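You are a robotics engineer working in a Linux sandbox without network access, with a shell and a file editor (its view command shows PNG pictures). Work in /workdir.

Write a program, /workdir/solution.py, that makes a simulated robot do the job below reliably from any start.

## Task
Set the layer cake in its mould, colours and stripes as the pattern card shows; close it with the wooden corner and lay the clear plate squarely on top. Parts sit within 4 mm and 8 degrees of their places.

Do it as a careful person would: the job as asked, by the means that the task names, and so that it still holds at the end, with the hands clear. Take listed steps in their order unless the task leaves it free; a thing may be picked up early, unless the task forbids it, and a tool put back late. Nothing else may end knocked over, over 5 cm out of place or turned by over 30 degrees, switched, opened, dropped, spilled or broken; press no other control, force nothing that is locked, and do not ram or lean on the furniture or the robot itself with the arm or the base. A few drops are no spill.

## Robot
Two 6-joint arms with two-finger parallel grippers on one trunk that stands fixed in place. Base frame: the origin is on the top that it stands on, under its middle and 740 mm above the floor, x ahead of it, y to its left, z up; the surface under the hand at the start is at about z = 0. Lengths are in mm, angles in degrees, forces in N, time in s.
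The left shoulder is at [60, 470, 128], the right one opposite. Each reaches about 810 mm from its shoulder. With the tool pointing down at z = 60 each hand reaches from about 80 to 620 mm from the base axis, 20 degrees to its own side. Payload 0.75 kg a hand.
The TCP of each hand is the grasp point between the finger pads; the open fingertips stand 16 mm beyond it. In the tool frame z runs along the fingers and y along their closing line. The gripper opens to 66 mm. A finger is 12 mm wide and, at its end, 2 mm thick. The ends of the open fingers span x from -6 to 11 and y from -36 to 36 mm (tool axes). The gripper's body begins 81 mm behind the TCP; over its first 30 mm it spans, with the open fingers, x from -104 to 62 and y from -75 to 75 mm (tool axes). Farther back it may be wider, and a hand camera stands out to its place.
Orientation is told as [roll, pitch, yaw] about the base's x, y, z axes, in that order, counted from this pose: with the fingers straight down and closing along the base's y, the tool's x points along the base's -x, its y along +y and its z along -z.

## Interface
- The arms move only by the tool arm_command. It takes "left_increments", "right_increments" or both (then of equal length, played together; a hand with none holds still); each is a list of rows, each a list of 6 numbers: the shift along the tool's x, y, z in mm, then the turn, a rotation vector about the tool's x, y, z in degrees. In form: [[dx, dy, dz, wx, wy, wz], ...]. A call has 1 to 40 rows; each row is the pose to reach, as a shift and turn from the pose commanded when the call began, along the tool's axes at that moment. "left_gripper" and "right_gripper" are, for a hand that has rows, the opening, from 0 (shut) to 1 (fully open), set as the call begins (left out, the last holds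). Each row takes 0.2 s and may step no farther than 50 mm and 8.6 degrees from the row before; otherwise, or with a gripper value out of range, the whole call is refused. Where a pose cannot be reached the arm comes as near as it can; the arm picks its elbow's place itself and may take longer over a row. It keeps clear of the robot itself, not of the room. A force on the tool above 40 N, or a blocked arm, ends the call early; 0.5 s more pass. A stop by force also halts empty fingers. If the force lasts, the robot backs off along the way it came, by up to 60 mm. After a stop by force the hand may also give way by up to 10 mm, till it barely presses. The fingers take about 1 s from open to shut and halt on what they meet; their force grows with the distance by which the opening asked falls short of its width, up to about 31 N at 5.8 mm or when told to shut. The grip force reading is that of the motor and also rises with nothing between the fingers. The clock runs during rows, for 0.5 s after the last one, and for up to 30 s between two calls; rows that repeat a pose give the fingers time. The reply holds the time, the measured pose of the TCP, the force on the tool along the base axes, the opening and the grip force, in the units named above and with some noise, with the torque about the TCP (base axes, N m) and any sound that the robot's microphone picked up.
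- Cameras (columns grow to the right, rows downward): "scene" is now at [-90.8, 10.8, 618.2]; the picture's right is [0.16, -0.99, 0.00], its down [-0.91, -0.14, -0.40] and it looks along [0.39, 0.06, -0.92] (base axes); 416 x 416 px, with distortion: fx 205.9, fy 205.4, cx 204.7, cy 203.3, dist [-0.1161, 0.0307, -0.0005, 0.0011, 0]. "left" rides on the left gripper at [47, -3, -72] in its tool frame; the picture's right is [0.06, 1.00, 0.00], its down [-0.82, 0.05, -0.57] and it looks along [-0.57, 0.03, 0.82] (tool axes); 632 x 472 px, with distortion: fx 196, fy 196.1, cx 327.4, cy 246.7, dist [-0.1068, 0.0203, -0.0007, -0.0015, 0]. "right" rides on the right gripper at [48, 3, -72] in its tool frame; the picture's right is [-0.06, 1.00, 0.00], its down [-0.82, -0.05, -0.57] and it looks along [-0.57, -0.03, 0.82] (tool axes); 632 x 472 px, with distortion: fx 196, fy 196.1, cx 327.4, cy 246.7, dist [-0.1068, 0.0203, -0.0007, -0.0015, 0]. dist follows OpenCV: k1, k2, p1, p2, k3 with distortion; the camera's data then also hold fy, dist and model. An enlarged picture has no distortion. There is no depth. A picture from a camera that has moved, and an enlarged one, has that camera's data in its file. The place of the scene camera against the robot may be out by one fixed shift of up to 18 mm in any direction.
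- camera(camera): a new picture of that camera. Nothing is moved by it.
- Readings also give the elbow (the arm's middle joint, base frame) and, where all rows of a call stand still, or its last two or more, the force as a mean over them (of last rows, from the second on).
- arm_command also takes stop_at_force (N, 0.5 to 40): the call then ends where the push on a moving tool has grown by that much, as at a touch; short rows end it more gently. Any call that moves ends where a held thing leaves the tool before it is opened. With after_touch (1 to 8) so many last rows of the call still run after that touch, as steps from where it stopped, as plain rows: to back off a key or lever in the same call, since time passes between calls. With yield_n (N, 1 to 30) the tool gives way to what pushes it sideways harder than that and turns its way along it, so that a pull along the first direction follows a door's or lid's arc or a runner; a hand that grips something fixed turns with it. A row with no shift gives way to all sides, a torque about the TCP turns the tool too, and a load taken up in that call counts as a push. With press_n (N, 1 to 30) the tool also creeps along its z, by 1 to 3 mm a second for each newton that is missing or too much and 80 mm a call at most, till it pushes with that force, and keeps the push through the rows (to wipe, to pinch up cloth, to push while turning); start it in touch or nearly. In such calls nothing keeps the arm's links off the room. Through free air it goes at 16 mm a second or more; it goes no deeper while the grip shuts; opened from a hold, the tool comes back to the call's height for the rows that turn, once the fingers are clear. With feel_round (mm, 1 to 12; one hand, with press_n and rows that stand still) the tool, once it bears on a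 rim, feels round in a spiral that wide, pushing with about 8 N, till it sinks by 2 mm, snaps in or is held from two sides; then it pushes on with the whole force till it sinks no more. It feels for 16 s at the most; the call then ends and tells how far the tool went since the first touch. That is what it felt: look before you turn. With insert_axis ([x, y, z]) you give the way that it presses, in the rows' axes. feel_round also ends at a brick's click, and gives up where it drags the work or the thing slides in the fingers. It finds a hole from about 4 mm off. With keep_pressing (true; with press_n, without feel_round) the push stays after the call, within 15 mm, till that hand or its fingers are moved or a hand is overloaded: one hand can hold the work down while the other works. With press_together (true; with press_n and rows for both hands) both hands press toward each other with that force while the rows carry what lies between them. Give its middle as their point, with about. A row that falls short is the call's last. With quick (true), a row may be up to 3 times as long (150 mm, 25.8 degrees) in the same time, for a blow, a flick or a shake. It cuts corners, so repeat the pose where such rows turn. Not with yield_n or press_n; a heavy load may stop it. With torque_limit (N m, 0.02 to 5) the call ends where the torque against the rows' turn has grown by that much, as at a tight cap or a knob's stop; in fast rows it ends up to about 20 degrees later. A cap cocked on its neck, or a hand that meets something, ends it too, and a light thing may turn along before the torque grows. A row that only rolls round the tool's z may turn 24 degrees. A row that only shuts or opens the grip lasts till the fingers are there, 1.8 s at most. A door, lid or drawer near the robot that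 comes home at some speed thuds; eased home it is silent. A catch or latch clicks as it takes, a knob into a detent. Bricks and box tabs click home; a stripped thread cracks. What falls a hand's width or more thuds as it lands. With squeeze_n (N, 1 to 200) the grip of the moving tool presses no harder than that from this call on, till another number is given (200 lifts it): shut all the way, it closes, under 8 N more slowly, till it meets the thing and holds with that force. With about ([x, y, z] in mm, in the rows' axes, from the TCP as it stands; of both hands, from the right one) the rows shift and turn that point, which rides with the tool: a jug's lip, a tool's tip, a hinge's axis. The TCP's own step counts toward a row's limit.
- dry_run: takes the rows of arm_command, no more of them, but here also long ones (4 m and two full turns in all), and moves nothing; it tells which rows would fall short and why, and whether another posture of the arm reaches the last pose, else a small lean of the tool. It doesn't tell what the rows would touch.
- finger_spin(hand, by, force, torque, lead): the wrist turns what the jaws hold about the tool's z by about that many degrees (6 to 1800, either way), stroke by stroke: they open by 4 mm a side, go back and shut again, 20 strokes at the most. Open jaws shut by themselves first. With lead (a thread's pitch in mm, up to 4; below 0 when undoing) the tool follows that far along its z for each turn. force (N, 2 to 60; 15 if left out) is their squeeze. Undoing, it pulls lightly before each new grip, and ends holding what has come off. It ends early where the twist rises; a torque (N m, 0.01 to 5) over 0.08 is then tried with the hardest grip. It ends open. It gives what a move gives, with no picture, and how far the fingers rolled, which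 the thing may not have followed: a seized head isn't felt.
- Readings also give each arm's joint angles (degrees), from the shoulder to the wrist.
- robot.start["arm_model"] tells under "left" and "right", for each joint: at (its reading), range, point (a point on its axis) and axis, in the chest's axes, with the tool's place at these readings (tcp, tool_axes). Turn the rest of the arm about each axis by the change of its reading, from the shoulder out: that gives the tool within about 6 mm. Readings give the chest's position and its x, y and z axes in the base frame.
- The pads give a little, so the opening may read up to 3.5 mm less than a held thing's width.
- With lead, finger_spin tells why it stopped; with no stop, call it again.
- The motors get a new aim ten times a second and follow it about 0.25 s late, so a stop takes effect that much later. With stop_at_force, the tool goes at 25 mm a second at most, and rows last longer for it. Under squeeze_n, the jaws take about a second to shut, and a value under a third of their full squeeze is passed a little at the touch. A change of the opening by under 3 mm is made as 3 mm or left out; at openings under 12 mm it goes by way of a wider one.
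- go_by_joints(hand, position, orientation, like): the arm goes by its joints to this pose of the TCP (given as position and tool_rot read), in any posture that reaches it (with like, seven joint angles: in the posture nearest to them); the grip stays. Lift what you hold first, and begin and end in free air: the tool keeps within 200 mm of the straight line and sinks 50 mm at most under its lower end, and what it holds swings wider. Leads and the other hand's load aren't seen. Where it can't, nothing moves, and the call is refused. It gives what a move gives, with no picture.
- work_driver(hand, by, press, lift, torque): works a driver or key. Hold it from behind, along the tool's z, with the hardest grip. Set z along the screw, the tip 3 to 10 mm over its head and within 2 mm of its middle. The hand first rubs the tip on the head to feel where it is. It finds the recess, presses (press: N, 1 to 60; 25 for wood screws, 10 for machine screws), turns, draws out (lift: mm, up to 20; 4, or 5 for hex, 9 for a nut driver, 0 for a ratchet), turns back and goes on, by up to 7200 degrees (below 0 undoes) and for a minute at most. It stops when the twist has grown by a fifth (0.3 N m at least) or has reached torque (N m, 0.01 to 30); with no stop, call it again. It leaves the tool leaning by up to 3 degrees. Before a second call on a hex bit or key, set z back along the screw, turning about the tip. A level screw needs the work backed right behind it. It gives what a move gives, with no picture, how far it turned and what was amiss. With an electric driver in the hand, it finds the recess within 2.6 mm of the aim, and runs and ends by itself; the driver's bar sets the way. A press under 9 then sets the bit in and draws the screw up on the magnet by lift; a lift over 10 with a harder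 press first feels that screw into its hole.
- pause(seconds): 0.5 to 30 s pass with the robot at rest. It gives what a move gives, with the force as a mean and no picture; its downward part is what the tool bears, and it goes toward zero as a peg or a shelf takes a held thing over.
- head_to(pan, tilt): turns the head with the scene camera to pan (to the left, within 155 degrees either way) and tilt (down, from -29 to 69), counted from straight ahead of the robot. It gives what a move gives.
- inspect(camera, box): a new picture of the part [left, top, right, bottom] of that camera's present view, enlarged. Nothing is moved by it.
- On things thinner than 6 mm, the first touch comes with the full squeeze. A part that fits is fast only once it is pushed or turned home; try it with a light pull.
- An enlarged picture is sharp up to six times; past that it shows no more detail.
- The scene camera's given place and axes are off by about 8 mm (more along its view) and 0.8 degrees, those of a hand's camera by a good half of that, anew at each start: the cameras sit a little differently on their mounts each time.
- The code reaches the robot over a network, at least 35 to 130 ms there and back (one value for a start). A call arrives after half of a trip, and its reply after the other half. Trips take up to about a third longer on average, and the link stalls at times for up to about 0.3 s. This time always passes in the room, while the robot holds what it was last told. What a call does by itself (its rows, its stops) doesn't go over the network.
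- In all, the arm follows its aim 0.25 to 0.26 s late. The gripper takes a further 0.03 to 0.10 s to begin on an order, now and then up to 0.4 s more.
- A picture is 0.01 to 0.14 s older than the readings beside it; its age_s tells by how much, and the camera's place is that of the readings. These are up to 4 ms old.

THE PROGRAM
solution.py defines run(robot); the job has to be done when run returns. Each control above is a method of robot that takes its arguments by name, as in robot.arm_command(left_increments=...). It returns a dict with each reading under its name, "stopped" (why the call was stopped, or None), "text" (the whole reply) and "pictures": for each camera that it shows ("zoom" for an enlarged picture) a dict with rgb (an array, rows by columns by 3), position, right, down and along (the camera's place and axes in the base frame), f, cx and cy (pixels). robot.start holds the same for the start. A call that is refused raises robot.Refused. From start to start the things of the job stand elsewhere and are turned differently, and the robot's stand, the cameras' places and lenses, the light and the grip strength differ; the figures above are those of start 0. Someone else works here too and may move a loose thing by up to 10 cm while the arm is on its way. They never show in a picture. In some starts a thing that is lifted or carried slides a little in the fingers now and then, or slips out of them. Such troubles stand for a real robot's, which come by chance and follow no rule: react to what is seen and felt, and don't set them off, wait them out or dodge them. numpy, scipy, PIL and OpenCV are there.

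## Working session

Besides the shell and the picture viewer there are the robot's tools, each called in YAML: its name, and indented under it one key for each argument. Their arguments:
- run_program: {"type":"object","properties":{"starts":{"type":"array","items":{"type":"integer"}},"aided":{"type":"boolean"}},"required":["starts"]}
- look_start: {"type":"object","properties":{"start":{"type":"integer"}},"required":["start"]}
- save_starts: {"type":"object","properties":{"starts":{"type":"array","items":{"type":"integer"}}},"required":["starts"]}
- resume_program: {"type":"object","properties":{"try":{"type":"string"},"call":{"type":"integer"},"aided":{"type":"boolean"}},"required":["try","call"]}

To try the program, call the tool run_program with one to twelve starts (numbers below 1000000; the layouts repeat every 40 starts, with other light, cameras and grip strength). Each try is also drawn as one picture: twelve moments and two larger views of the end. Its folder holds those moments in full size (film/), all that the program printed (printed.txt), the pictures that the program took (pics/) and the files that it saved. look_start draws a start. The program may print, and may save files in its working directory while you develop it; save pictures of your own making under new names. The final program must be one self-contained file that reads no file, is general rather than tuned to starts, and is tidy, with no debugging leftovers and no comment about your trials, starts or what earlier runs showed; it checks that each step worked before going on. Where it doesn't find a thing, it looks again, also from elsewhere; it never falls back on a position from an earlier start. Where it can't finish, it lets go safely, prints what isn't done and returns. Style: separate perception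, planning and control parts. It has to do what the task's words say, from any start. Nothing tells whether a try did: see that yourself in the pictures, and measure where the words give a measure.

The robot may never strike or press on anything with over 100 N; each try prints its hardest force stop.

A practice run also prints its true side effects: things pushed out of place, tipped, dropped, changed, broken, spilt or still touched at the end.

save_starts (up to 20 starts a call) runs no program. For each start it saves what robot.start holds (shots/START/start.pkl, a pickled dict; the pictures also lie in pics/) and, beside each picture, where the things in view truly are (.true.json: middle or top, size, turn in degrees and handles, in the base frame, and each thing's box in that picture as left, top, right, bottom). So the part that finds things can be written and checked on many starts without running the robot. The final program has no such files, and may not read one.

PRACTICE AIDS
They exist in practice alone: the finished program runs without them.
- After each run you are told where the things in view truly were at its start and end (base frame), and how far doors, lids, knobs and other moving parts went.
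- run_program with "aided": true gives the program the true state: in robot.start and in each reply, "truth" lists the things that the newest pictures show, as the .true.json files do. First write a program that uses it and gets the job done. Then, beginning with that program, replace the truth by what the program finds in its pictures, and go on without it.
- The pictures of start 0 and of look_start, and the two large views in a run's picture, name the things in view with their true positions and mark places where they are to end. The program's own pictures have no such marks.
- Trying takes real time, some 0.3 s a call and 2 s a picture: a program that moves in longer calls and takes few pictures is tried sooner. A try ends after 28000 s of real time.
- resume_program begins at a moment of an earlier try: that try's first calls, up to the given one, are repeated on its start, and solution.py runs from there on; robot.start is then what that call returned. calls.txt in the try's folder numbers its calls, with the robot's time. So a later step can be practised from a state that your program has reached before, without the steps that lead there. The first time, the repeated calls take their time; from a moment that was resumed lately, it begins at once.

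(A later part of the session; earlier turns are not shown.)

```bash
cd /workdir && cat src/55_eyes.py src/70_arm.py
```

```text
# ----------------------------------------------------------------------------------------------
# Perception, part 3: the cameras, and what is known of the table
# ----------------------------------------------------------------------------------------------

class Scene:
    """The things as last seen. The cake holds the blocks in the mould by (row, column)."""

    def __init__(self):
        self.pattern = self.mould = self.corner = self.plate = self.backdrop = None
        self.loose, self.spots, self.cake = [], [], {}
        self.closed = self.covered = False
        self.held = set()

    def things(self):
        """All that rests on the table or in the mould."""
        things = [self.mould, self.corner, self.plate, *self.cake.values(), *self.loose]
        return [thing for thing in things if thing and thing not in self.held]

    def lacking(self, colour):
        """How many blocks of that colour the pattern needs beyond those that are known."""
        needed = [cell[0] for row in self.pattern for cell in row]
        return needed.count(colour) - [thing.colour for thing in [*self.things(), *self.held]].count(colour)

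    def missing(self):
        """The names of what the job needs and isn't known."""
        names = [name for name in ("corner", "plate") if not getattr(self, name)]
        return names + [colour + " block" for colour in CAKE if self.lacking(colour) > 0]

    def has_room_at(self, point):
        """Whether a point is before the cards."""
        if self.backdrop is None:
            return point[0] < 480
        return point[0] < min(520, self.backdrop[np.abs(self.backdrop[:, 1] - point[1]).argsort()[:3], 0].min())

    def around(self, thing):
        return [other for other in self.things() if other is not thing and other.distance([thing.middle]) < 120]

    def is_on_mould(self, thing):
        local = apply(inv(self.mould.pose), thing.corners())
        return bool((np.abs(local[:, :2]).max(1) < SLAB_HALF).any())

    def is_stray(self, block):
        return lean_of(block.pose) > 8 or block.level > TRAY_TOP + 6 or self.is_on_mould(block)

    def clear_height(self):
        """The height at which things can be carried over all others."""
        top = max([thing.corners()[:, 2].max() for thing in self.things()], default=0.0)
        return max(CARRY_HEIGHT, top + 15)

    def undone(self):
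        count = len(CELLS) - len(self.cake)
        steps = [(count, f"{count} blocks aren't in the mould"), (not self.closed, "the wooden corner isn't on"),
                 (not self.covered, "the plate isn't on top")]
        return [words for is_open, words in steps if is_open]

    def set_in_mould(self):
        parts = [part for part, is_set in ((self.corner, self.closed), (self.plate, self.covered)) if is_set]
        return [self.mould, *self.cake.values(), *parts]

    def move_mould(self, pose):
        motion = pose @ inv(self.mould.pose)
        for body in self.set_in_mould():
            body.pose = motion @ body.pose

    def in_mould(self, body):
        return inv(self.mould.pose) @ body.pose


def add_lacking_blocks(view, scene):
    for colour in CAKE:
        if scene.lacking(colour) > 0:
            scene.loose += find_blocks(view, scene, colour, scene.lacking(colour))


class HeadEye:
    """The scene camera, which sees the whole table."""

    AIMS = [(0, 62), (-14, 66), (14, 58)]

    def __init__(self, robot):
        self.robot = robot
        self.aim = None
        self.correction = np.eye(4)

    def view(self, attempt=0):
        aim = self.AIMS[attempt % len(self.AIMS)]
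        if aim != self.aim:
            self.robot.head_to(pan=aim[0], tilt=aim[1])
            self.aim = aim
        lens = self.robot.start["pictures"]["scene"]
        tiles = []
        for down in (-0.33, 0.19):
            for right in (-0.5, 0.0, 0.5):
                centre = np.array([lens["cx"] + right * lens["f"], lens["cy"] + down * lens["f"]])
                box = np.clip(np.r_[centre - 0.3 * lens["f"], centre + 0.3 * lens["f"]], 0, lens["rgb"].shape[0])
                tiles.append(self.robot.inspect(camera="scene", box=box.astype(int).tolist())["pictures"]["zoom"])
        picture = stitched(tiles)
        view = View(picture, white_gain(picture["rgb"]))
        view.pose = view.read @ self.correction
        return view

    def survey(self, scene, attempt):
        """Brings the scene up to date with a new view, but for what the hands hold."""
        view = self.view(attempt)
        masks = colour_masks(view)
        scene.pattern = scene.pattern or read_card(masks)
        if not scene.pattern:
            raise Trouble("the pattern card can't be read")
        if not scene.mould:
            scene.mould = find_mould(view, masks)
        motion = follow(view, scene.set_in_mould()) if scene.mould else None
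        if motion is None:
            raise Trouble("the mould can't be found")
        scene.move_mould(motion @ scene.mould.pose)
        self.survey_parts(view, masks, scene)
        self.survey_blocks(view, scene)
        if scene.backdrop is None and not scene.missing():
            self.calibrate(view, scene)
            scene.backdrop = find_backdrop(view, masks)
        if scene.backdrop is not None:
            scene.spots = find_spots(view, masks, scene)

    def survey_parts(self, view, masks, scene):
        if not scene.closed and scene.corner not in scene.held:
            scene.corner = find_corner(view, masks, scene.mould) or find_fallen_corner(view, masks, scene)
        if not scene.covered and scene.plate not in scene.held:
            scene.plate = find_plate(view, masks, scene)

    def survey_blocks(self, view, scene):
        if scene.loose:
            fit(view, dict.fromkeys(scene.loose, (3, 3, 0, 0, 0, 3)), others=scene.set_in_mould() + trays_under(scene.loose),
                reaches=(5, 3, 2.5))
            scene.loose = [block for block in scene.loose if block.match > 0.6]
        add_lacking_blocks(view, scene)
        if scene.cake and not scene.missing() and all(block.match > 0.6 for block in scene.loose):
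            cake = list(scene.cake.values())
            fit(view, dict.fromkeys(cake, 0.0), others=[thing for thing in scene.things() if thing not in cake], reaches=(2.5,))
            scene.cake = {cell: block for cell, block in scene.cake.items() if block.match > 0.25 or block.seen < 10}
            add_lacking_blocks(view, scene)

    def calibrate(self, view, scene):
        """Finds the camera's height and slant from the known sizes and levels of the things."""
        fit(view, dict.fromkeys(scene.things(), (15, 15, 0, 0, 0, 3)), (0, 0, 12, 0.8, 0.8, 0),
            trays_under(scene.loose), reaches=(5, 4, 3, 2.5))
        self.correction = inv(view.read) @ view.pose


class HandEye:
    """The camera on a hand. What it sees tells where that hand truly is."""

    NEAR, WIDE = [167, 78, 487, 318], [47, 0, 607, 420]
    SLIDES = [(0, 0, 0), (0, 3, 0), (0, 0, 12), (0, 0, -12), (4, 0, 0), (-4, 0, 0), (0, 6, 0), (0, 3, 24), (0, 3, -24)]

    def __init__(self, robot, arm):
        self.robot, self.arm = robot, arm
        self.gain = white_gain(robot.start["pictures"][arm.side]["rgb"])

    def view(self, wide=False):
        arm = self.arm
        view = View(self.robot.inspect(camera=arm.side, box=self.WIDE if wide else self.NEAR)["pictures"]["zoom"], self.gain)
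        arm.read = view.read @ inv(arm.mount)
        view.pose = arm.tool @ arm.mount
        view.carry(fingers_body(arm.tip, arm.gap + 0.5))
        if arm.held:
            arm.held.pose = arm.tip @ arm.hold
            view.held = as_gripped(arm.held, arm.hold, arm.gap)
            view.carry(view.held)
        return view

    def find_fingers(self):
        """Measures where the empty fingers lie in the camera's view; tells whether it could."""
        view = self.view()
        view.riders.clear()
        guesses = [fingers_body(self.arm.tool @ shift(x, y, 17), self.arm.gap) for x in (-3, 3, 9) for y in (-6, 0, 6)]
        for guess in guesses:
            fit(view, {guess: (5, 5, 5, 0.5, 0.5, 0.5)}, reaches=(12, 8, 5, 3, 2.5))
        best = max(guesses, key=lambda guess: guess.match * guess.seen)
        if best.match > 0.7:
            self.arm.fingers = inv(self.arm.tool) @ best.pose
        return best.match > 0.7

    def locate(self, view, anchors, play, others=()):
        """Finds the hand's pose against the anchors, then against all things in play, which it refines.

        It tells whether the anchors were where they can be; if not, nothing changes.
        """
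        arm, believed = self.arm, view.pose
        rest = [*others, *(body for body in play if body not in anchors)]
        spans = (6,) if arm.drift.is_fresh(arm.joints) else (6, 28, 60)
        if align(view, anchors, rest, spans) < 0.55:
            view.pose = believed
            return False
        fit(view, play, (6, 6, 6, 2, 2, 2), others, (5, 3, 2.5))
        tool = view.pose @ inv(arm.mount)
        to_tool = lever(tool[:3, 3] - view.pose[:3, 3])
        arm.drift.learn(arm.joints, step_between(arm.read, tool), to_tool @ view.doubt @ to_tool.T)
        return True

    def locate_near(self, view, scene, place):
        """Finds the hand's pose among the well-known blocks round a place, and the mould if that is near."""
        play = {block: (1, 1, 0, 0, 0, 4) for block in scene.loose if norm(block.place - place) < 140 and block.is_known}
        if norm(scene.mould.place - place) < 150:
            play.update(dict.fromkeys(scene.set_in_mould(), 0.0))
        others = [block for block in scene.loose if block not in play] + trays_under(scene.loose)
        return bool(play) and self.locate(view, list(play), play, others)

    def locate_block(self, view, scene, block):
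        """Finds the hand's pose among the things round a loose block, and that block's own pose."""
        if not self.locate_near(view, scene, block.place):
            return False
        others = scene.around(block)
        if block.match < 0.75:
            fit_best(view, block, [block.pose], (2, 2, 2, 3, 3, 4), others + trays_under(scene.loose))
        return block.match > 0.6

    def make_out(self, view, scene, block):
        """Finds how a block lies of which only the rough place is known."""
        self.locate_near(view, scene, block.place)
        levels = (0.0, FLOOR, FLOOR + BLOCK_HEIGHT / 2, FLOOR + BLOCK_HEIGHT) if scene.is_on_mould(block) else (TRAY_TOP, FLOOR)
        block.match = 0.0
        block.is_known = make_out_block(view, block, scene.around(block), levels, 22)
        return block.is_known

    def search(self, scene):
        """Looks for the things that the scene camera has missed."""
        view = self.view(wide=True)
        self.locate_near(view, scene, self.arm.tip[:3, 3] * (1, 1, 0))
        add_lacking_blocks(view, scene)
        masks = colour_masks(view)
        scene.corner = scene.corner or find_corner(view, masks, scene.mould) or find_fallen_corner(view, masks, scene)
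        scene.plate = scene.plate or find_plate(view, masks, scene)

    def locate_part(self, view, scene, part):
        """Finds the hand's pose against the wooden corner or the plate, wherever that lies."""
        if scene.is_on_mould(part):
            return self.locate_mould(view, scene, [part]) and self.find_in_mould(view, scene, part, [part.pose])
        if not self.locate(view, [part], {part: 0.0}):
            return False
        if part is scene.plate:
            square_up(view, part, [scene.mould])
        return True

    def locate_mould(self, view, scene, others=()):
        play = {body: (0.4, 0.4, 0, 0, 0, 0.7) for body in scene.set_in_mould()}
        play[scene.mould] = 0.0
        return self.locate(view, list(play), play, others)

    def find_in_mould(self, view, scene, thing, guesses):
        """Measures the pose of a thing that should lie as one of the guesses has it; tells whether it could."""
        others = [body for body in scene.set_in_mould() if body is not thing]
        if thing is scene.plate:
            return fit_best(view, thing, guesses, (3, 3, 0, 0, 0, 0), others) > 0.55 and square_up(view, thing, others)
        return fit_best(view, thing, guesses, (2, 2, 1.5, 3, 3, 3), others) > 0.6

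    def check_hold(self, view, others, anew=False):
        """Tells whether the held thing is in the fingers; measures how it lies there, anew or if it has slid."""
        arm, held = self.arm, view.held
        del view.riders[held]
        tip = view.pose @ inv(arm.mount) @ arm.fingers
        held.pose = tip @ arm.hold
        if held.name == "plate":
            square_up(view, held, others)
            found = arm.gap > KNOB_RADIUS
        else:
            fit(view, {held: 0.0}, others=others, reaches=(2.5,))
            if anew or held.match < 0.75:
                play = lever(held.place - tip[:3, 3]) @ np.kron(np.eye(2), tip[:3, :3]) * (2, 1, 2, 1.5, 3, 1.5)
                starts = [tip @ shift(x, 0, z) @ turn(y=swing) @ arm.hold for x, z, swing in self.SLIDES]
                fit_best(view, held, starts, play, others, enough=0.8)
            found = held.match > 0.6
        if found:
            arm.hold = inv(tip) @ held.pose
        held.pose = tip @ arm.hold
        view.carry(held)
        return found


# ----------------------------------------------------------------------------------------------
# Control, part 1: moving a soft arm exactly
# ----------------------------------------------------------------------------------------------

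class Drift:
    """The step from where a tool is read to where it truly is, learnt from its camera's pictures."""

    def __init__(self, chain):
        self.chain = chain
        self.state = np.zeros(self.causes(chain.rest).shape[1])
        self.spread = np.eye(len(self.state))
        self.latest, self.remainder = np.full(6, 1000.0), np.zeros(6)

    def causes(self, joints):
        """The steps that bent joints, a shifted map and a shifted camera would each make."""
        pose, jacobian = self.chain.forward(joints)
        place = pose[:3, 3] - (250, 0, 50)
        return np.hstack([jacobian * (1.3, 1.3, 1.3, 2.5, 2.5, 2.5), jacobian * (joints - self.chain.rest) * 0.007,
                          lever(place) * (7, 7, 2, 0.2, 0.2, 1), np.eye(6, 2) * place[:2] * 0.012,
                          np.kron(np.eye(2), pose[:3, :3]) * (3, 3, 3, 0.5, 0.5, 0.5)])

    def at(self, joints):
        nearness = np.exp(-(norm(joints - self.latest) / 45) ** 4)
        return self.causes(joints) @ self.state + nearness * self.remainder

    def is_fresh(self, joints):
        """Whether the latest picture was taken near this posture."""
        return norm(joints - self.latest) < 25

    def forget_latest(self):
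        self.latest = np.full(6, 1000.0)

    def learn(self, joints, step, doubt):
        causes = self.causes(joints)
        noise = 4 * doubt + np.diag([2.0, 2.0, 2.0, 0.5, 0.5, 0.5]) ** 2
        weight = np.linalg.inv(causes @ self.spread @ causes.T + noise)
        surprise = step - causes @ self.state
        gain = self.spread @ causes.T @ weight / max(1.0, surprise @ weight @ surprise / 30)
        self.state += gain @ surprise
        self.spread -= gain @ causes @ self.spread
        self.latest, self.remainder = joints, step - causes @ self.state


class Friction:
    """How far each joint comes to rest from its command: it sags, and it trails in either way."""

    def __init__(self):
        self.learnt = np.zeros((2, 6))
        self.recent = np.zeros((2, 6))

    def lag(self, way, radius):
        """way tells for each joint how it moves, from -1 through 0 (it is to stay) to 1."""
        out = (radius - 400) / 100
        sag = np.array([0.0, 0.84 + 0.265 * out, 0.53 + 0.035 * out, 0.0, -0.05, 0.0])
        trail = np.array([0.14, 0.65 + 0.165 * out, 0.34 - 0.035 * out, 0.16, 0.18, 0.135])
        down, up = self.learnt + self.recent
        return sag - way * trail + (down * (1 - way) + up * (1 + way)) / 2

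    def leave(self, degrees):
        """What was learnt lately holds only near that posture."""
        self.recent *= np.exp(-(degrees / 30) ** 2)

    def learn(self, way, miss):
        change = np.clip(miss, -0.3, 0.3) * np.array([way == -1, way == 1])
        self.learnt += 0.1 * change
        self.recent = np.clip(self.recent + 0.5 * change, -0.3, 0.3)


class Arm:
    """One arm. Goals are true poses of the point between its fingertips, with the tool's axes."""

    def __init__(self, robot, side):
        self.robot, self.side = robot, side
        self.chain = Chain(robot.start["arm_model"][side], robot.start["chest position"])
        self.drift, self.friction = Drift(self.chain), Friction()
        self.mount = inv(self.chain.tool) @ camera_pose(robot.start["pictures"][side])
        self.fingers = shift(z=16)
        self.aim = self.held = self.hold = self.source = None
        self.note(robot.start)

    def note(self, reply):
        self.read = shift(*reply[self.side + "_position"])
        self.read[:3, :3] = Rotation.from_euler("xyz", reply[self.side + "_tool_rot"], degrees=True).as_matrix()
        self.read = self.read @ DOWN
        self.all_joints = list(reply[self.side + "_joint angles"])
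        rounded = np.array(self.all_joints)[self.chain.turning]
        exact = self.chain.solve(self.read, rounded)
        self.joints = rounded if exact is None else exact
        self.gap = reply[self.side + "_finger_gap"]

    @property
    def tool(self):
        return nudged(self.read, self.drift.at(self.joints))

    @property
    def tip(self):
        return self.tool @ self.fingers

    def held_level(self):
        self.held.pose = self.tip @ self.hold
        return self.held.level

    def posture(self, goal, seed=None):
        """The joint angles, as read, that put the fingertips at the goal, or None."""
        tool = goal @ inv(self.fingers)
        joints = self.chain.solve(nudged(tool, -self.drift.at(self.joints)), seed)
        for _ in range(2):
            if joints is not None:
                joints = self.chain.solve(nudged(tool, -self.drift.at(joints)), joints)
        return joints

    def anchor(self):
        """Makes the commanded pose a known one, at which the arm stays where it is."""
        self.aim = self.chain.forward(self.joints - self.friction.lag(np.zeros(6), self.chain.radius(self.read)))[0]
        angles = Rotation.from_matrix((self.aim @ DOWN)[:3, :3]).as_euler("xyz", degrees=True)
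        self.note(self.robot.go_by_joints(hand=self.side, position=self.aim[:3, 3].tolist(),
                                          orientation=angles.tolist(), like=self.all_joints))

    def rows(self, aims):
        steps = [step_between(np.eye(4), inv(self.aim) @ aim) for aim in aims]
        return {self.side + "_increments": [step.tolist() for step in steps]}

    def play(self, aims, gap=None, squeeze=None):
        options = {} if gap is None else {self.side + "_gripper": float(np.clip(gap / OPENING, 0, 1))}
        if squeeze:
            options["squeeze_n"] = squeeze
        reply = self.robot.arm_command(**self.rows(aims), **options)
        self.aim = aims[-1]
        self.note(reply)
        short = [key for key in reply if key.startswith(self.side + " hand")]
        if reply["stopped"] or short:
            self.aim = None
            raise Trouble(f"the {self.side} arm was stopped: {reply['stopped'] or short[0]}")

    def course(self, goals, speed):
        """The joint angles, row by row, for straight and softly begun moves through the goals."""
        course = [self.joints]
        for goal in goals:
            first, last = course[-1], self.posture(goal, course[-1])
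            if last is None or self.chain.room(last) < 1:
                raise Trouble(f"the {self.side} arm can't reach {goal[:3, 3].round()}")
            ends = np.array([(self.chain.forward(joints)[0] @ self.fingers)[:3, 3] for joints in (first, last)])
            spin = np.abs(last - first).max() + abs(last[0] - first[0])
            count = int(np.ceil(max(norm(ends[1] - ends[0]) / (0.2 * speed), spin / 4.5, 2)))
            for part in np.arange(1, count) / count:
                part = part * part * (3 - 2 * part)
                between = first + part * (last - first)
                pose = self.chain.forward(between)[0]
                pose[:3, 3] = ends[0] + part * (ends[1] - ends[0])
                joints = self.chain.solve(pose @ inv(self.fingers), between)
                course.append(between if joints is None else joints)
            course.append(last)
        return course

    def follow(self, course, gap=None):
        """Runs through the joint angles, leading each joint by as much as it will lag."""
        if self.aim is None:
            self.anchor()
        self.friction.leave(norm(course[-1] - course[0]))
        way, aims = np.zeros(6), []
        for before, joints in zip(course, course[1:]):
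            way = np.clip(way + (joints - before) / (0.025, 0.025, 0.04, 0.04, 0.04, 0.2), -1, 1)
            lag = self.friction.lag(way, self.chain.radius(self.chain.forward(joints)[0]))
            aims.append(self.chain.forward(joints - lag)[0])
        while aims:
            count = next((k for k, aim in enumerate(aims[:40]) if norm(step_between(self.aim, aim)[3:]) > 150), 40)
            self.play(aims[:count], gap)
            aims = aims[count:]
        self.friction.learn(way, self.joints - course[-1])

    def move(self, *goals, speed=110.0, gap=None):
        self.follow(self.course(goals, speed), gap)

    def is_at(self, goal, within, higher, lower, point):
        miss = apply(goal, point) - apply(self.tip, point)
        return norm(miss[:2]) <= within and -higher <= miss[2] <= lower

    def settle(self, goal, within=0.4, higher=1.0, lower=1.0, point=(0, 0, 0)):
        """Brings a point that rides with the fingertips to its place at the goal, or a little higher or lower.

        The big joints stick and slip, so small misses are made good by the wrist alone.
        """
        self.move(goal, speed=40.0)
        for _ in range(8):
            if self.is_at(goal, within, higher, lower, point):
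                return
            miss = apply(goal, point) - apply(self.tip, point)
            if norm(miss[:2]) > 3 or norm(step_between(self.tip, goal)[3:]) > 2:
                self.move(goal, speed=40.0)
                continue
            pose, jacobian = self.chain.forward(self.joints)
            jacobian = lever(pose[:3, :3] @ apply(self.fingers, point)) @ jacobian
            moving = [3, 4] if -higher <= miss[2] <= lower else [1, 3, 4]
            change = np.zeros(6)
            change[moving] = np.linalg.solve(jacobian[:len(moving), moving], miss[:len(moving)])
            self.follow([self.joints, self.joints + change / 2, self.joints + change])

    def press(self, goal, force):
        """Goes toward the goal till the push has grown by that force."""
        step = step_between(self.tip, goal)
        aims = [nudged(self.aim, step * part) for part in np.linspace(0, 1, 21)[1:]]
        self.note(self.robot.arm_command(**self.rows(aims), stop_at_force=force))
        self.aim = None

    def grip(self, gap, squeeze=None, rows=1):
        if self.aim is None:
            self.anchor()
        self.play([self.aim] * rows, gap, squeeze)
```

```bash
cd /workdir && cat src/60_plan.py dev/debug.py
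```

```text
# ----------------------------------------------------------------------------------------------
# Planning: which block goes where, in which hand and held how
# ----------------------------------------------------------------------------------------------

GRIP_DEPTH = 11.0       # how far the fingertips reach down a block
LEAN = 12.0             # a block is set down leaning from its neighbour, to leave room for a finger
SEAM = 0.3              # the least gap aimed at between two blocks
CAKE_SQUEEZE = 3.5      # N, half of what dents cake
WOOD_SQUEEZE = 30.0
CORNER_DEPTH = 7.0      # a shallow grip, as the inner finger has to stay above the cake
CORNER_TIP = 6.0        # so the corner is tipped till its holes reach the pins
KNOB_DEPTH = 18.0
MOST_STEPS, MOST_MISHAPS = 60, 14
HAND_SHAPE = box_corners((-104, -75, -127), (75, 75, -97))

Setting = namedtuple("Setting", "heading lean pitch cost")
Transfer = namedtuple("Transfer", "arm block grasp gap setting cost")


def cell_place(cell):
    """Where a cell's middle is in the mould."""
    return (1.5 - np.array(cell)) * PITCH


def grasp_on(turned, pitch):
    """The fingertips' pose on a block: turned about the upright, pitched about their closing line."""
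    return turn(z=turned) @ shift(z=BLOCK_HEIGHT - GRIP_DEPTH) @ turn(y=pitch) @ DOWN


def leaning(setting):
    """Tips a block in the mould over its foot's edge, away from the neighbour on the fingers' line."""
    if setting.heading % 180:
        return shift(x=-BLOCK / 2) @ turn(y=-setting.lean) @ shift(x=BLOCK / 2)
    return shift(y=-BLOCK / 2) @ turn(x=setting.lean) @ shift(y=BLOCK / 2)


def settings_for(cell):
    """The ways to hold a block as it is set in a cell, the plainest first."""
    settings = []
    for heading in (0, 90, 180, 270):
        along, across = cell if heading % 180 else cell[::-1]
        for lean in ([LEAN] if along else [0.0, LEAN]):
            if (along, across) == (3, 0):
                continue    # it would lean on a pin
            for pitch in (0, 8, -8, 14, -14, 20, -20, 26):
                cost = lean / 3 + (pitch / 10) ** 2 + {0: 0.0, 90: 0.3, 180: 2.0, 270: 0.3}[heading]
                settings.append(Setting(heading, lean, pitch, cost))
    return sorted(settings, key=lambda setting: setting.cost)


def strain(arm, scene, tip, rise):
    """What it costs to have the fingertips there and rise above; infinite where they can't be."""
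    hand = apply(tip, HAND_SHAPE)
    local = apply(inv(tip), [(-0.2 * z, 0, z) for z in range(0, 300, 20)])
    to_mast = np.linalg.norm(local - np.clip(local, HAND_SHAPE[0], HAND_SHAPE[-1]), axis=1).min()
    behind = np.abs(scene.backdrop[:, 1] - hand[:, 1:2]) < 60
    to_cards = np.where(behind, scene.backdrop[:, 0] + 0.53 * hand[:, 2:] - hand[:, :1], np.inf).min()
    wrist = apply(raised(tip, rise), (0, 0, -arm.chain.wrist_length - 16))
    if to_mast < 45 or to_cards < -15 or norm(wrist - arm.chain.points[1]) > arm.chain.length + 10:
        return np.inf
    postures = [arm.posture(pose) for pose in (raised(tip, rise), tip)]
    if any(joints is None or arm.chain.room(joints) < 7 or joints[2] < 22 for joints in postures):
        return np.inf
    return max(0.0, 50 - postures[0][2]) / 4 + max(0.0, 25 - to_cards) / 3


def finger_points(gap):
    """Points all over the open fingers, in the fingertips' frame."""
    return [(x, side * (gap / 2 + thick), -back) for back in (0, 4, 8, 12, 17, 24, 32, 42, 52, 62) for side in (-1, 1)
            for x in np.linspace(-5 - 0.367 * back, 5 + 0.2 * back, 4) for thick in (0, 1.65 + 0.435 * back)]


def finger_room(scene, tip, gap, but):
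    """How far the fingers keep from all things but one."""
    points = apply(tip, finger_points(gap))
    return min(thing.distance(points) for thing in [scene.mould, *scene.around(but)])


def opening_for(scene, thing, tip, width=BLOCK):
    """The widest opening that lets the fingers round a thing, and what it costs."""
    for slack, cost in ((18, 0.0), (12, 0.5), (8, 2.0), (5, 5.0), (3, 12.0)):
        if finger_room(scene, tip, width + slack, thing) > slack / 4:
            return width + slack, cost
    return None, np.inf


def hand_is_clear(scene, tip):
    """Whether the gripper's body keeps off the table and the things on it."""
    points = apply(tip, np.mgrid[-104:77:15, -75:76:15, -127:-96:30].reshape(3, -1).T)
    return points[:, 2].min() > TRAY_TOP + 10 and all(thing.distance(points) > 8 for thing in scene.things())


def above(tip, height):
    """The fingertips' pose drawn upward, as nearly as that can be done square to their closing line."""
    way = np.array([0, 0, 1]) - tip[2, 1] * tip[:3, 1]
    return shift(*way * height / way[2]) @ tip


def route(start, goal):
    """The poses by which a hand gets from start to goal in front of the mast and the shoulders."""
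    rear, front = sorted([start, goal], key=lambda pose: pose[0, 3])
    if rear[0, 3] > 125 or abs(start[1, 3] - goal[1, 3]) < 80:
        return [goal]
    return [shift(x=front[0, 3] - rear[0, 3]) @ rear, goal]


def best_transfer(arms, scene, cell, block, known):
    """The least costly way to bring a block to a cell. known keeps the strains worked out so far."""
    def cached(function, key, *arguments):
        if key not in known:
            known[key] = function(*arguments)
        return known[key]

    best = Transfer(None, block, None, None, None, np.inf)
    stripes = 90 if scene.pattern[cell[0]][cell[1]][1] else 0
    foot = scene.mould.pose @ shift(*cell_place(cell), FLOOR)
    for setting in settings_for(cell):
        for arm, half in product(arms, (0, 180)):
            if setting.cost >= best.cost:
                return best
            turned = (setting.heading - stripes + half) % 360
            grasp = grasp_on(turned, setting.pitch)
            gap, cost = cached(opening_for, (block, turned, setting.pitch), scene, block, block.pose @ grasp)
            cost += setting.cost + cached(strain, (arm, block, turned, setting.pitch), arm, scene, block.pose @ grasp,
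                                          CARRY_HEIGHT - block.place[2])
            if cost < best.cost:
                tip = foot @ leaning(setting) @ grasp_on(setting.heading, setting.pitch)
                cost += cached(strain, (arm, cell, setting), arm, scene, tip, CARRY_HEIGHT - FLOOR)
                cost += abs(wrap(yaw_of(block.pose) + turned)) / 180
            if cost < best.cost:
                best = Transfer(arm, block, grasp, gap, setting, cost)
    return best


def plan_transfer(arms, scene, cell):
    """Chooses the block for a cell so that the other cells of its colour can still be served.

    The transfer has no arm if that block has to be moved elsewhere first.
    """
    colour = scene.pattern[cell[0]][cell[1]][0]
    cells = [other for other in CELLS if other not in scene.cake and scene.pattern[other[0]][other[1]][0] == colour]
    blocks = [block for block in scene.loose if block.colour == colour]
    known = {}
    transfers = [[best_transfer(arms, scene, other, block, known) for block in blocks] for other in cells]
    costs = np.array([[min(transfer.cost, 1000) for transfer in row] for row in transfers])
    costs[0] *= 1.01
    return transfers[0][linear_sum_assignment(costs)[1][0]]


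def put_down_pitches(hold):
    """The pitches of the hand at which a block so held comes to rest, upright if it can, each with its cost."""
    choices = []
    for pitch in range(-45, 46, 3):
        carried = turn(y=pitch) @ DOWN @ hold
        tilt = np.degrees(np.arccos(min(1.0, np.abs(carried[2, :3]).max())))
        if tilt < 18:
            choices.append((40 * (lean_of(carried) > 45) + (tilt / 5) ** 2 + (pitch / 15) ** 2, pitch))
    return sorted(choices)


def plan_put_down(arm, scene, block, hold):
    """The fingertips' pose with which a block so held is best set on a tray, and what that costs."""
    things = [thing for thing in scene.things() if thing is not block]
    places = []
    for spot in scene.spots:
        room = min(thing.distance([spot + (0, 0, 20)]) for thing in things)
        if room > 32:
            places.append((max(0.0, 55 - room) / 4 + abs(arm.chain.radius(shift(*spot)) - 330) / 80, tuple(spot)))
    places.sort()
    apart = [entry for k, entry in enumerate(places) if all(norm(np.subtract(entry[1], other[1])) > 13 for other in places[:k])]
    trials = sorted((cost + place_cost + abs(yaw) / 90, pitch, yaw, spot) for cost, pitch in put_down_pitches(hold)
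                    for place_cost, spot in (apart + places[::7])[:12] for yaw in range(-180, 180, 30))
    best = (None, np.inf)
    for cost, pitch, yaw, spot in trials:
        if cost >= best[1]:
            break
        tip = turn(z=yaw) @ turn(y=pitch) @ DOWN
        corners = apply(tip @ hold, block.solids[0].corners)
        tip[:3, 3] = np.subtract(spot, (*corners.mean(0)[:2], corners[:, 2].min()))
        fingers = apply(tip, finger_points(OPENING))
        if hand_is_clear(scene, tip) and all(thing.distance(fingers) > 3 for thing in things):
            best = min(best, (tip, cost + strain(arm, scene, tip, CARRY_HEIGHT - TRAY_TOP)), key=lambda entry: entry[1])
    return best


def stray_grasps(block):
    """The grasps that a block offers however it lies, each with the width between the fingers and a cost."""
    for axis, width in zip(block.pose[:3, :3].T, (BLOCK, BLOCK, BLOCK_HEIGHT)):
        if abs(axis[2]) < 0.6:
            up = np.array([0, 0, 1]) - axis[2] * axis
            frame = shift(*block.middle)
            frame[:3, :3] = np.c_[np.cross(axis, up) / norm(up), axis, up / norm(up)]
            height = min(apply(inv(frame), block.corners())[:, 2].max(), BLOCK_HEIGHT / 2) - GRIP_DEPTH
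            for half, pitch, aside in product((0, 180), (0, -15, 15, -30, 30, -38, 38, -45, 45), (0, -5, 5)):
                tip = frame @ turn(z=half) @ shift(aside, 0, height) @ turn(y=pitch) @ DOWN
                yield inv(block.pose) @ tip, width, (pitch / 15) ** 2 + abs(aside) / 2 + 20 * axis[2] ** 2


def plan_relay(arms, scene, block):
    """How a stray block is taken up so that it can be stood on a tray, or at least be laid there."""
    trials = []
    for grasp, width, cost in stray_grasps(block):
        pitches = put_down_pitches(inv(grasp))
        if pitches:
            trials.append((cost + pitches[0][0], cost, grasp, width))
    best = Transfer(None, block, None, None, None, np.inf)
    for least, cost, grasp, width in sorted(trials, key=lambda trial: trial[0]):
        tip = block.pose @ grasp
        if least + 4 >= best.cost:
            break
        gap, squeezing = opening_for(scene, block, tip, width)
        for arm in arms if gap and hand_is_clear(scene, tip) else []:
            taking = squeezing + strain(arm, scene, tip, CARRY_HEIGHT - block.level)
            if least + taking + 4 < best.cost:
                total = cost + taking + plan_put_down(arm, scene, block, inv(grasp))[1]
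                best = min(best, Transfer(arm, block, grasp, gap, None, total), key=lambda transfer: transfer.cost)
    if not best.arm:
        raise Trouble(f"the {block.name} lies where no hand can take it")
    return best


def resting_place(scene, cell):
    """Where a block's middle is to stand in the mould: in its cell, and clear of its neighbours."""
    place = cell_place(cell) + SEAM
    for axis in (0, 1):
        neighbour = scene.cake.get((cell[0] - 1, cell[1]) if axis == 0 else (cell[0], cell[1] - 1))
        if neighbour:
            face = apply(inv(scene.mould.pose), neighbour.corners())[:, axis].min()
            place[axis] = min(place[axis], face - BLOCK / 2 - SEAM)
    return place


def fits_cell(scene, block, cell):
    """Whether a block stands in the mould as that cell needs it, and near enough to be pushed home."""
    colour, across = scene.pattern[cell[0]][cell[1]]
    pose = scene.in_mould(block)
    if pose[2, 2] < 0:
        pose = pose @ shift(z=BLOCK_HEIGHT) @ turn(x=180)
    return (block.colour == colour and lean_of(pose) < 12 and abs(pose[2, 3] - FLOOR) < 6
            and abs(wrap(yaw_of(pose) - 90 * across, 180)) < 15 and np.abs(pose[:2, 3] - cell_place(cell)).max() < 10)


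def plan_push(arms, scene, cell, axis):
    """An arm, and its shut fingertips' poses before and after it pushes a block home along an axis of the mould."""
    block, way = scene.cake[cell], np.eye(3)[axis]
    place = scene.in_mould(block)[:3, 3]
    home = resting_place(scene, cell)[axis] + SEAM
    best = (np.inf, None, None, None)
    for arm, heading, aside in product(arms, (0, 90, 180, 270), (0, 4)):
        lead = inv(turn(z=heading) @ DOWN)[:3, :3] @ way
        lean, thickness = (26, 1.7) if abs(lead[1]) > 0.5 else (14, 5.0) if lead[0] > 0 else (23, 5.0)
        contact = np.where(way, home - BLOCK / 2, place - (aside, aside, 0))
        contact[2] = PIN_TOP + 1.5
        after = shift(*contact) @ turn(*lean * np.cross(way, (0, 0, 1))) @ shift(*-thickness * way) @ turn(z=heading) @ DOWN
        before, after = (scene.mould.pose @ shift(*-back * way) @ after for back in (home - place[axis] + 5, 0))
        if min(finger_room(scene, tip, 0, block) for tip in (before, after)) > 1.5:
            cost = strain(arm, scene, after, 55) + lean / 10 + aside / 2 + abs(wrap(heading)) / 90
            best = min(best, (cost, arm, before, after), key=lambda entry: entry[0])
    return best[1:]


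def corner_grasps():
    """The fingertips' poses on either leg of the wooden corner, best level with its centre of mass, with their costs."""
    return [(shift(*place, LEG_HEIGHT - CORNER_DEPTH) @ turn(z=heading + half) @ turn(y=pitch) @ DOWN,
             (along - 21) / 4 + (pitch / 6) ** 2)
            for along in (21, 45, 70, 100) for half in (0, 180) for pitch in (0, -15, 15)
            for place, heading in (((along, -LEG_WIDTH / 2), 0), ((-LEG_WIDTH / 2, along), 90))]


def plate_grasps():
    return [(shift(z=KNOB_TOP - KNOB_DEPTH) @ turn(z=heading) @ turn(y=pitch) @ DOWN, (pitch / 8) ** 2)
            for heading in range(0, 360, 20) for pitch in (0, -14, 14, -26, 26)]


def corner_over_pins(height, aside=0.0, tip=CORNER_TIP):
    """The corner's pose in the mould, tipped toward its holes, with these at that height over the floor."""
    holes = HOLES.mean(0)[:2]
    tipped = turn(*np.array([-1, 1, 0]) * tip / np.sqrt(2))
    return CORNER_SEAT @ shift(*holes - aside, height) @ tipped @ shift(*-holes)


def is_on_pins(scene):
    """Whether both holes of the wooden corner are well down their pins."""
    miss = apply(scene.in_mould(scene.corner), HOLES) - apply(CORNER_SEAT, HOLES)
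    return bool(np.abs(miss[:, :2]).max() < 3 and miss[:, 2].max() < PIN_TOP - FLOOR - 5)


def plan_part(arms, scene, part, grasps, width, goal):
    """The arm, the grasp and the opening with which a part is best brought to its goal in the mould."""
    best = (np.inf, None, None, None)
    for grasp, least in sorted(grasps, key=lambda entry: entry[1]):
        if least >= best[0]:
            break
        gap, squeezing = opening_for(scene, part, part.pose @ grasp, width + 2)
        for arm in arms if gap else []:
            cost = least + squeezing
            for pose in (part.pose, scene.mould.pose @ goal):
                cost += strain(arm, scene, pose @ grasp, CARRY_HEIGHT - pose[2, 3]) + abs(yaw_of(pose @ grasp @ DOWN)) / 90
            best = min(best, (cost, arm, grasp, gap), key=lambda entry: entry[0])
    if not best[1]:
        raise Trouble(f"the {part.name} lies where no hand can take it")
    return best[1:]


def plan_put_back(arm, scene):
    """The fingertips' pose with which the held corner or plate is laid on the table, near where it came from."""
    part = arm.held
    rim = [(*point, 0) for point in circle(1.45 * PLATE_HALF, 24)] if part is scene.plate else part.edges.mean(1)
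    for aside in sorted(product(range(-200, 201, 25), repeat=2), key=norm):
        pose = flat(*arm.source[:2, 3] + aside, 0, yaw_of(arm.source))
        points, tip = apply(pose, rim), pose @ inv(arm.hold)
        if (points[:, 0].max() < 190 and points[:, 0].min() > -70 and np.hypot(*points[:, :2].T).min() > 80
                and all(thing.distance(raised(np.eye(4), 10)[:3, 3] + points) > 15 for thing in scene.things())
                and strain(arm, scene, tip, CARRY_HEIGHT) < np.inf):
            return tip
    return None


# ---- development hooks ----
import pickle, os, time, traceback
np.set_printoptions(suppress=True, precision=2, linewidth=250)
_L = open('log.txt', 'w'); _N = [0]; _CLOCK = [0.0]; _KEYS = set()
def log(*a): print(f'{_CLOCK[0]:6.1f}', *a, file=_L); _L.flush()
def _overlay(view, bodies, others=()):
    im = np.clip(view.rgb[..., ::-1], 0, 255).astype(np.uint8)
    try:
        m = Marks(view, bodies, others)
        f, n, c = m.measure(view, 2.5); p = m.locate(view)[1]; e = abs(((f - p) * n).sum(1))
        for u, a, b in zip(p, e, c):
            cv2.circle(im, tuple(int(round(v)) for v in u), 1, (255, 0, 255) if b <= .1 else (0, 255, 0) if a < .6 else (0, 255, 255) if a < 1.2 else (0, 0, 255), -1)
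    except Exception: pass
    return im
def _state(bodies): return [(getattr(b, 'colour', None), len(b.solids), len(b.edges), b.pose.copy()) for b in bodies]
_note = Arm.note
def note(self, reply):
    _CLOCK[0] = reply['clock']; _note(self, reply); self.force = reply[self.side + '_force']; self.gf = reply[self.side + '_grasp_force']
    for k in reply:
        if not k.startswith(('left_', 'right_', 'left joints', 'right joints', 'chest', 'head', 'pictures', 'text', 'clock', 'stopped', 'arm_model')): log('KEY', k, reply[k])
    if reply['stopped']: log('STOPPED', reply['stopped'], 'call', _CALLS[0], 'gap', self.gap, self.gf, 'tip', self.tip[:3, 3])
Arm.note = note
_view = HandEye.view
def view(self, *a, **k):
    v = _view(self, *a, **k); _N[0] += 1; v.n = _N[0]; os.makedirs('looks', exist_ok=True)
    if self.arm.held and not self.arm.held.colour or a or k: pickle.dump(dict(rgb=np.clip(v.rgb, 0, 255).astype(np.uint8), f=v.f, centre=v.centre, pose=v.pose.copy(), bodies=_state(_JOB[0].scene.things()), riders=_state(v.carried()), gap=self.arm.gap), open(f'looks/{v.n:03d}w.pkl', 'wb'))
    pass; v.believed = v.pose.copy(); return v
HandEye.view = view
_locate = HandEye.locate
def locate(self, view, anchors, play, *a, **k):
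    t = time.process_time(); tip = self.arm.tip
    dump = dict(rgb=np.clip(view.rgb, 0, 255).astype(np.uint8), f=view.f, centre=view.centre, pose=view.pose.copy(), bodies=_state(play), anchors=[b in anchors for b in play], riders=_state(view.carried()), gap=self.arm.gap)
    ok = _locate(self, view, anchors, play, *a, **k)
    os.makedirs('looks', exist_ok=True); dump['after'] = (view.pose.copy(), _state(play)); pickle.dump(dump, open(f'looks/{view.n:03d}.pkl', 'wb'))
    cv2.imwrite(f'looks/{view.n:03d}.jpg', _overlay(view, list(play), a[0] if a else ()))
    n = sum(b.seen for b in anchors)
    log(f' look {view.n} {self.arm.side[0]} ok={int(ok)} m={sum(b.seen * b.match for b in anchors) / max(n, 1):.2f}/{n:.0f} tip', self.arm.tip[:3, 3].round(1), 'corr', step_between(tip, self.arm.tip), f't={time.process_time() - t:.1f}')
    return ok
HandEye.locate = locate
_hold = HandEye.check_hold
def check_hold(self, view, others, *a, **k):
    h = self.arm.hold; ok = _hold(self, view, others, *a, **k); held = view.held
    r = dict(view.riders); del view.riders[held]; cv2.imwrite(f'looks/{view.n:03d}h.jpg', _overlay(view, [held], others)); view.riders = r
    log(f'   hold ok={int(ok)} m={held.match:.2f}/{held.seen:.0f} change', step_between(h, self.arm.hold), 'gap', self.arm.gap, self.arm.gf)
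    return ok
HandEye.check_hold = check_hold
_plan = plan_transfer
def plan_transfer(arms, scene, cell, *a):
    t = time.process_time(); r = _plan(arms, scene, cell, *a)
    if r.arm: log('PLAN', cell, r.arm.side, r.block.colour, r.block.place.round(), 'pickyaw', round(yaw_of(r.block.pose @ r.grasp @ DOWN)), tuple(r.setting)[:3], r.gap, round(r.cost, 1), f't={time.process_time() - t:.1f}')
    return r
_pr = plan_relay
def plan_relay(arms, scene, block):
    t = time.process_time(); r = _pr(arms, scene, block); tip = block.pose @ r.grasp
    log('RELAY', r.arm.side, block.name, block.middle.round(), 'lean', round(lean_of(block.pose)), 'tip yaw', round(yaw_of(tip @ DOWN)), 'tilt', round(lean_of(tip)), r.gap, round(r.cost, 1), f't={time.process_time() - t:.1f}')
    return r
_pp = plan_push
def plan_push(arms, scene, cell, axis):
    r = _pp(arms, scene, cell, axis); log('PUSH', cell, axis, r[0] and (r[0].side, round(yaw_of(r[1] @ DOWN)), round(lean_of(r[1])))); return r
_mo = HandEye.make_out
def make_out(self, view, scene, block):
    t = time.process_time(); was = block.middle; ok = _mo(self, view, scene, block)
    log('MAKEOUT', view.n, int(ok), block.name, was.round(), '->', block.middle.round(1), 'lean', round(lean_of(block.pose)), f'm={block.match:.2f} t={time.process_time() - t:.1f}')
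    cv2.imwrite(f'looks/{view.n:03d}h.jpg', _overlay(view, [block], scene.around(block))); return ok
HandEye.make_out = make_out
_settle = Arm.settle
def settle(self, goal, within=0.4, higher=1.0, lower=1.0, point=(0, 0, 0)):
    n = _CALLS[0]; _settle(self, goal, within, higher, lower, point)
    log('   settle', _CALLS[0] - n, apply(self.tip, point) - apply(goal, point), step_between(goal, self.tip)[3:])
Arm.settle = settle
_M = open('moves.txt', 'w'); _fl = Friction.learn
def flearn(self, way, miss):
    a = [a for a in _JOB[0].arms if a.friction is self][0]
    print(a.side, _CLOCK[0], *np.r_[a.joints, way, miss, (self.learnt + self.recent).ravel(), a.chain.radius(a.read)].round(3), file=_M); _M.flush(); _fl(self, way, miss)
Friction.learn = flearn
_grip = Arm.grip
def grip(self, gap, *a, **k):
    job = _JOB[0]
    _grip(self, gap, *a, **k); log('  grip', gap, '->', self.gap, self.gf)
Arm.grip = grip
def _cake(job):
    for r in range(4):
        o = []
        for c in range(4):
            if (r, c) in job.scene.cake:
                p = job.scene.in_mould(job.scene.cake[r, c]); d = p[:2, 3] - cell_place((r, c)); o.append(f'({d[0]:5.1f},{d[1]:5.1f},{wrap(yaw_of(p), 90):5.1f})')
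        if o: log('   cake', *o)
_lm = HandEye.find_in_mould
def find_in_mould(self, view, scene, thing, guesses):
    ok = _lm(self, view, scene, thing, guesses)
    p = scene.in_mould(thing); log('  SET', thing.name, int(ok), p[:3, 3], 'lean', round(lean_of(p), 1), 'yaw', round(wrap(yaw_of(p), 90), 1), f'm={thing.match:.2f}/{thing.seen:.0f}')
    cv2.imwrite(f'looks/{view.n:03d}h.jpg', _overlay(view, [thing], [b for b in scene.set_in_mould() if b is not thing]))
    return ok
HandEye.find_in_mould = find_in_mould
_pt = plate_turn
def plate_turn(*a):
    r = _pt(*a); log('   rim', np.round(r, 2)); return r
_JOB = [None]; _init = Job.__init__
_CALLS = [0]
class _Robot:
    def __init__(self, robot):
        self._r = robot; self.Refused = robot.Refused; self.start = robot.start
        if RESUME: self.start = pickle.load(open(RESUME.rsplit('/', 1)[0] + '/start.pkl', 'rb'))
        pickle.dump(dict(self.start), open('start.pkl', 'wb'))
    def __getattr__(self, name):
        def call(**k):
            r = getattr(self._r, name)(**k); _CALLS[0] += 1; _CLOCK[0] = r.get('clock', _CLOCK[0]); return r
        return call
class _Loader(pickle.Unpickler):
    def persistent_load(self, p): return self.robot if p == 'robot' else None if p == 'paint' else globals()[p[6:]]
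def _save(job, tag):
    log('STATE', tag, _CALLS[0])
    try:
        with open(f'state_{_CALLS[0]}.pkl', 'wb') as f: _Saver2(f).dump(({k: v for k, v in job.__dict__.items() if not callable(v)}, _CALLS[0]))
    except Exception: log(traceback.format_exc())
def _blank(name): return object.__new__(globals()[name])
class _Saver2(pickle.Pickler):
    def persistent_id(self, o):
        if isinstance(o, _Robot): return 'robot'
        if o is _blank: return 'class _blank'
        if callable(o) and getattr(o, '__name__', '') == 'paint': return 'paint'
    def reducer_override(self, o):
        n = type(o).__name__
        if globals().get(n) is type(o) and hasattr(o, '__dict__') and type(o).__module__ == Job.__module__: return _blank, (n,), o.__dict__
        return NotImplemented
RESUME = None
def init(self, robot):
    _JOB[0] = self; robot = _Robot(robot); _init(self, robot)
    if RESUME:
        l = _Loader(open(RESUME, 'rb')); l.robot = robot; d, _CALLS[0] = l.load(); self.__dict__.update(d)
        for b in [*self.scene.loose, *self.scene.cake.values()]: b.solids, b.edges = (lambda n: (n.solids, n.edges))(block_body(b.pose, b.colour))
        s = self.scene
        if s.corner: s.corner.solids = corner_body(s.corner.pose).solids
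        for b in s.held:
            if b.colour: b.solids = block_body(b.pose, b.colour).solids
        def once(): del self.survey
        self.survey = once
for _name in ('lay_block', 'close_mould', 'cover_cake', 'put_down', 'rescue'):
    def _wrap(f, tag):
        def g(self, *a, **k): _save(self, (tag, *[x for x in a if isinstance(x, tuple)])); return f(self, *a, **k)
        return g
    setattr(Job, _name, _wrap(getattr(Job, _name), _name))
Job.__init__ = init
_hv = HeadEye.view
def hview(self, *a):
    v = _hv(self, *a); _N[0] += 1; os.makedirs('looks', exist_ok=True); self_n = _N[0]; _HV[:] = [v, self_n]
    pickle.dump(dict(rgb=np.clip(v.rgb, 0, 255).astype(np.uint8), f=v.f, centre=v.centre, pose=v.pose.copy(), read=v.read), open(f'looks/{self_n:03d}head.pkl', 'wb'))
    with open(f'looks/{self_n:03d}scene.pkl', 'wb') as f: _Saver2(f).dump(_JOB[0].scene)
    return v
HeadEye.view = hview; _HV = []
_hs = HeadEye.survey
def hsurvey(self, scene, attempt):
    t = time.process_time(); old = list(scene.loose)
    try: _hs(self, scene, attempt)
    finally:
        v, n = _HV; cv2.imwrite(f'looks/{n:03d}head.jpg', _overlay(v, scene.things(), trays_under(scene.loose)))
        log('SURVEY', n, attempt, 'mould', scene.mould and (scene.mould.place.round(1), round(yaw_of(scene.mould.pose), 1)), 'loose', len(scene.loose), 'min match', round(min([b.match for b in scene.loose] or [1]), 2), f't={time.process_time() - t:.1f}',
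            [(b.colour, b.middle.round(), round(lean_of(b.pose)), round(b.match, 2)) for b in scene.loose if old and b not in old or lean_of(b.pose) > 10])
HeadEye.survey = hsurvey
_tinit = Trouble.__init__
def tinit(self, *a): log('TROUBLE', *a); _tinit(self, *a)
Trouble.__init__ = tinit
_run = run
def run(robot):
    try: _run(robot)
    finally:
        job = _JOB[0]
        if job.scene.mould: _cake(job)
        for a in job.arms: log(a.side, 'fingers', a.fingers[:3, 3], 'learnt', a.friction.learnt.ravel())
```

run_program:
  starts: [21,22]

```text
start 21: the program ran to its end; ended at 779 s after 613 calls; force stops 0; side effects: none; picture: runs/023_start21/film.png
truly, at the start (base frame, mm): cake mould middle [233.0, -58.0, 26.0], turned -85.0 degrees; striped cake block middle [257.0, 222.0, 27.0], turned 10.0 degrees; striped cake block middle [298.0, -406.0, 27.0], turned -89.0 degrees; striped cake block middle [332.0, 102.0, 27.0], turned -88.0 degrees; striped cake block middle [252.0, 285.0, 27.0], turned 14.0 degrees; striped cake block middle [327.0, 165.0, 27.0], turned -82.0 degrees; striped cake block middle [242.0, -276.0, 27.0], turned -98.0 degrees; striped cake block middle [267.0, 97.0, 27.0], turned 8.0 degrees; striped cake block middle [307.0, -280.0, 27.0], turned 5.0 degrees; striped cake block middle [312.0, -218.0, 27.0], turned -100.0 degrees; striped cake block middle [232.0, -401.0, 27.0], turned -100.0 degrees; striped cake block middle [246.0, -213.0, 27.0], turned -7.0 degrees; striped cake block middle [303.0, -343.0, 27.0], turned -95.0 degrees; striped cake block middle [323.0, 228.0, 27.0], turned -78.0 degrees; striped cake block middle [262.0, 160.0, 27.0], turned -77.0 degrees; striped cake block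 middle [318.0, 290.0, 27.0], turned -81.0 degrees
truly, at the end (base frame, mm): cake mould middle [233.0, -58.0, 26.0], turned -85.0 degrees; striped cake block middle [188.0, -20.0, 46.0], turned 5.0 degrees; striped cake block middle [273.0, -40.0, 46.0], turned 6.0 degrees; striped cake block middle [223.0, -99.0, 46.0], turned -175.0 degrees; striped cake block middle [196.0, -101.0, 46.0], turned -85.0 degrees; striped cake block middle [190.0, -47.0, 46.0], turned -85.0 degrees; striped cake block middle [245.0, -43.0, 46.0], turned -84.0 degrees; striped cake block middle [217.0, -45.0, 46.0], turned 5.0 degrees; striped cake block middle [193.0, -74.0, 46.0], turned 6.0 degrees; striped cake block middle [251.0, -96.0, 46.0], turned -84.0 degrees; striped cake block middle [221.0, -72.0, 46.0], turned -85.0 degrees; striped cake block middle [249.0, -69.0, 46.0], turned 6.0 degrees; striped cake block middle [276.0, -67.0, 46.0], turned -84.0 degrees; striped cake block middle [271.0, -12.0, 46.0], turned -85.0 degrees; striped cake block middle [242.0, -15.0, 46.0], turned 5.0 degrees; striped cake block middle [215.0, -17.0, 46.0], turned -85.0 degrees
The cake is set, closed and covered.

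start 22: the program ran to its end; ended at 821 s after 596 calls; force stops 0; side effects: none; picture: runs/023_start22/film.png
truly, at the start (base frame, mm): cake mould middle [223.0, 44.0, 26.0], turned -83.0 degrees; striped cake block middle [208.0, 357.0, 27.0], turned 12.0 degrees; striped cake block middle [334.0, -310.0, 27.0], turned -85.0 degrees; striped cake block middle [286.0, 238.0, 27.0], turned -86.0 degrees; striped cake block middle [202.0, 420.0, 27.0], turned 15.0 degrees; striped cake block middle [280.0, 301.0, 27.0], turned -81.0 degrees; striped cake block middle [270.0, -183.0, 27.0], turned -94.0 degrees; striped cake block middle [221.0, 232.0, 27.0], turned 9.0 degrees; striped cake block middle [336.0, -184.0, 27.0], turned 9.0 degrees; striped cake block middle [336.0, -121.0, 27.0], turned -97.0 degrees; striped cake block middle [268.0, -309.0, 27.0], turned -97.0 degrees; striped cake block middle [270.0, -120.0, 27.0], turned -4.0 degrees; striped cake block middle [335.0, -247.0, 27.0], turned -91.0 degrees; striped cake block middle [274.0, 363.0, 27.0], turned -77.0 degrees; striped cake block middle [214.0, 294.0, 27.0], turned -76.0 degrees; striped cake block middle [268.0, 426.0, 27.0], turned -80.0 degrees
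truly, at the end (base frame, mm): cake mould middle [223.0, 44.0, 26.0], turned -83.0 degrees; striped cake block middle [260.0, 89.0, 46.0], turned 97.0 degrees; striped cake block middle [242.0, 6.0, 46.0], turned -83.0 degrees; striped cake block middle [181.0, 54.0, 46.0], turned -83.0 degrees; striped cake block middle [178.0, 81.0, 46.0], turned 6.0 degrees; striped cake block middle [232.0, 86.0, 46.0], turned 7.0 degrees; striped cake block middle [235.0, 59.0, 46.0], turned -83.0 degrees; striped cake block middle [208.0, 56.0, 46.0], turned 7.0 degrees; striped cake block middle [184.0, 27.0, 46.0], turned 7.0 degrees; striped cake block middle [263.0, 63.0, 46.0], turned 7.0 degrees; striped cake block middle [211.0, 29.0, 46.0], turned -84.0 degrees; striped cake block middle [239.0, 32.0, 46.0], turned 7.0 degrees; striped cake block middle [214.0, 2.0, 46.0], turned -173.0 degrees; striped cake block middle [270.0, 9.0, 46.0], turned 7.0 degrees; striped cake block middle [266.0, 36.0, 46.0], turned 97.0 degrees; striped cake block middle [205.0, 83.0, 46.0], turned -84.0 degrees
Looking again, as the orange block isn't where it was.
Looking again, as the purple block lies where no hand can take it.
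The cake is set, closed and covered.
```

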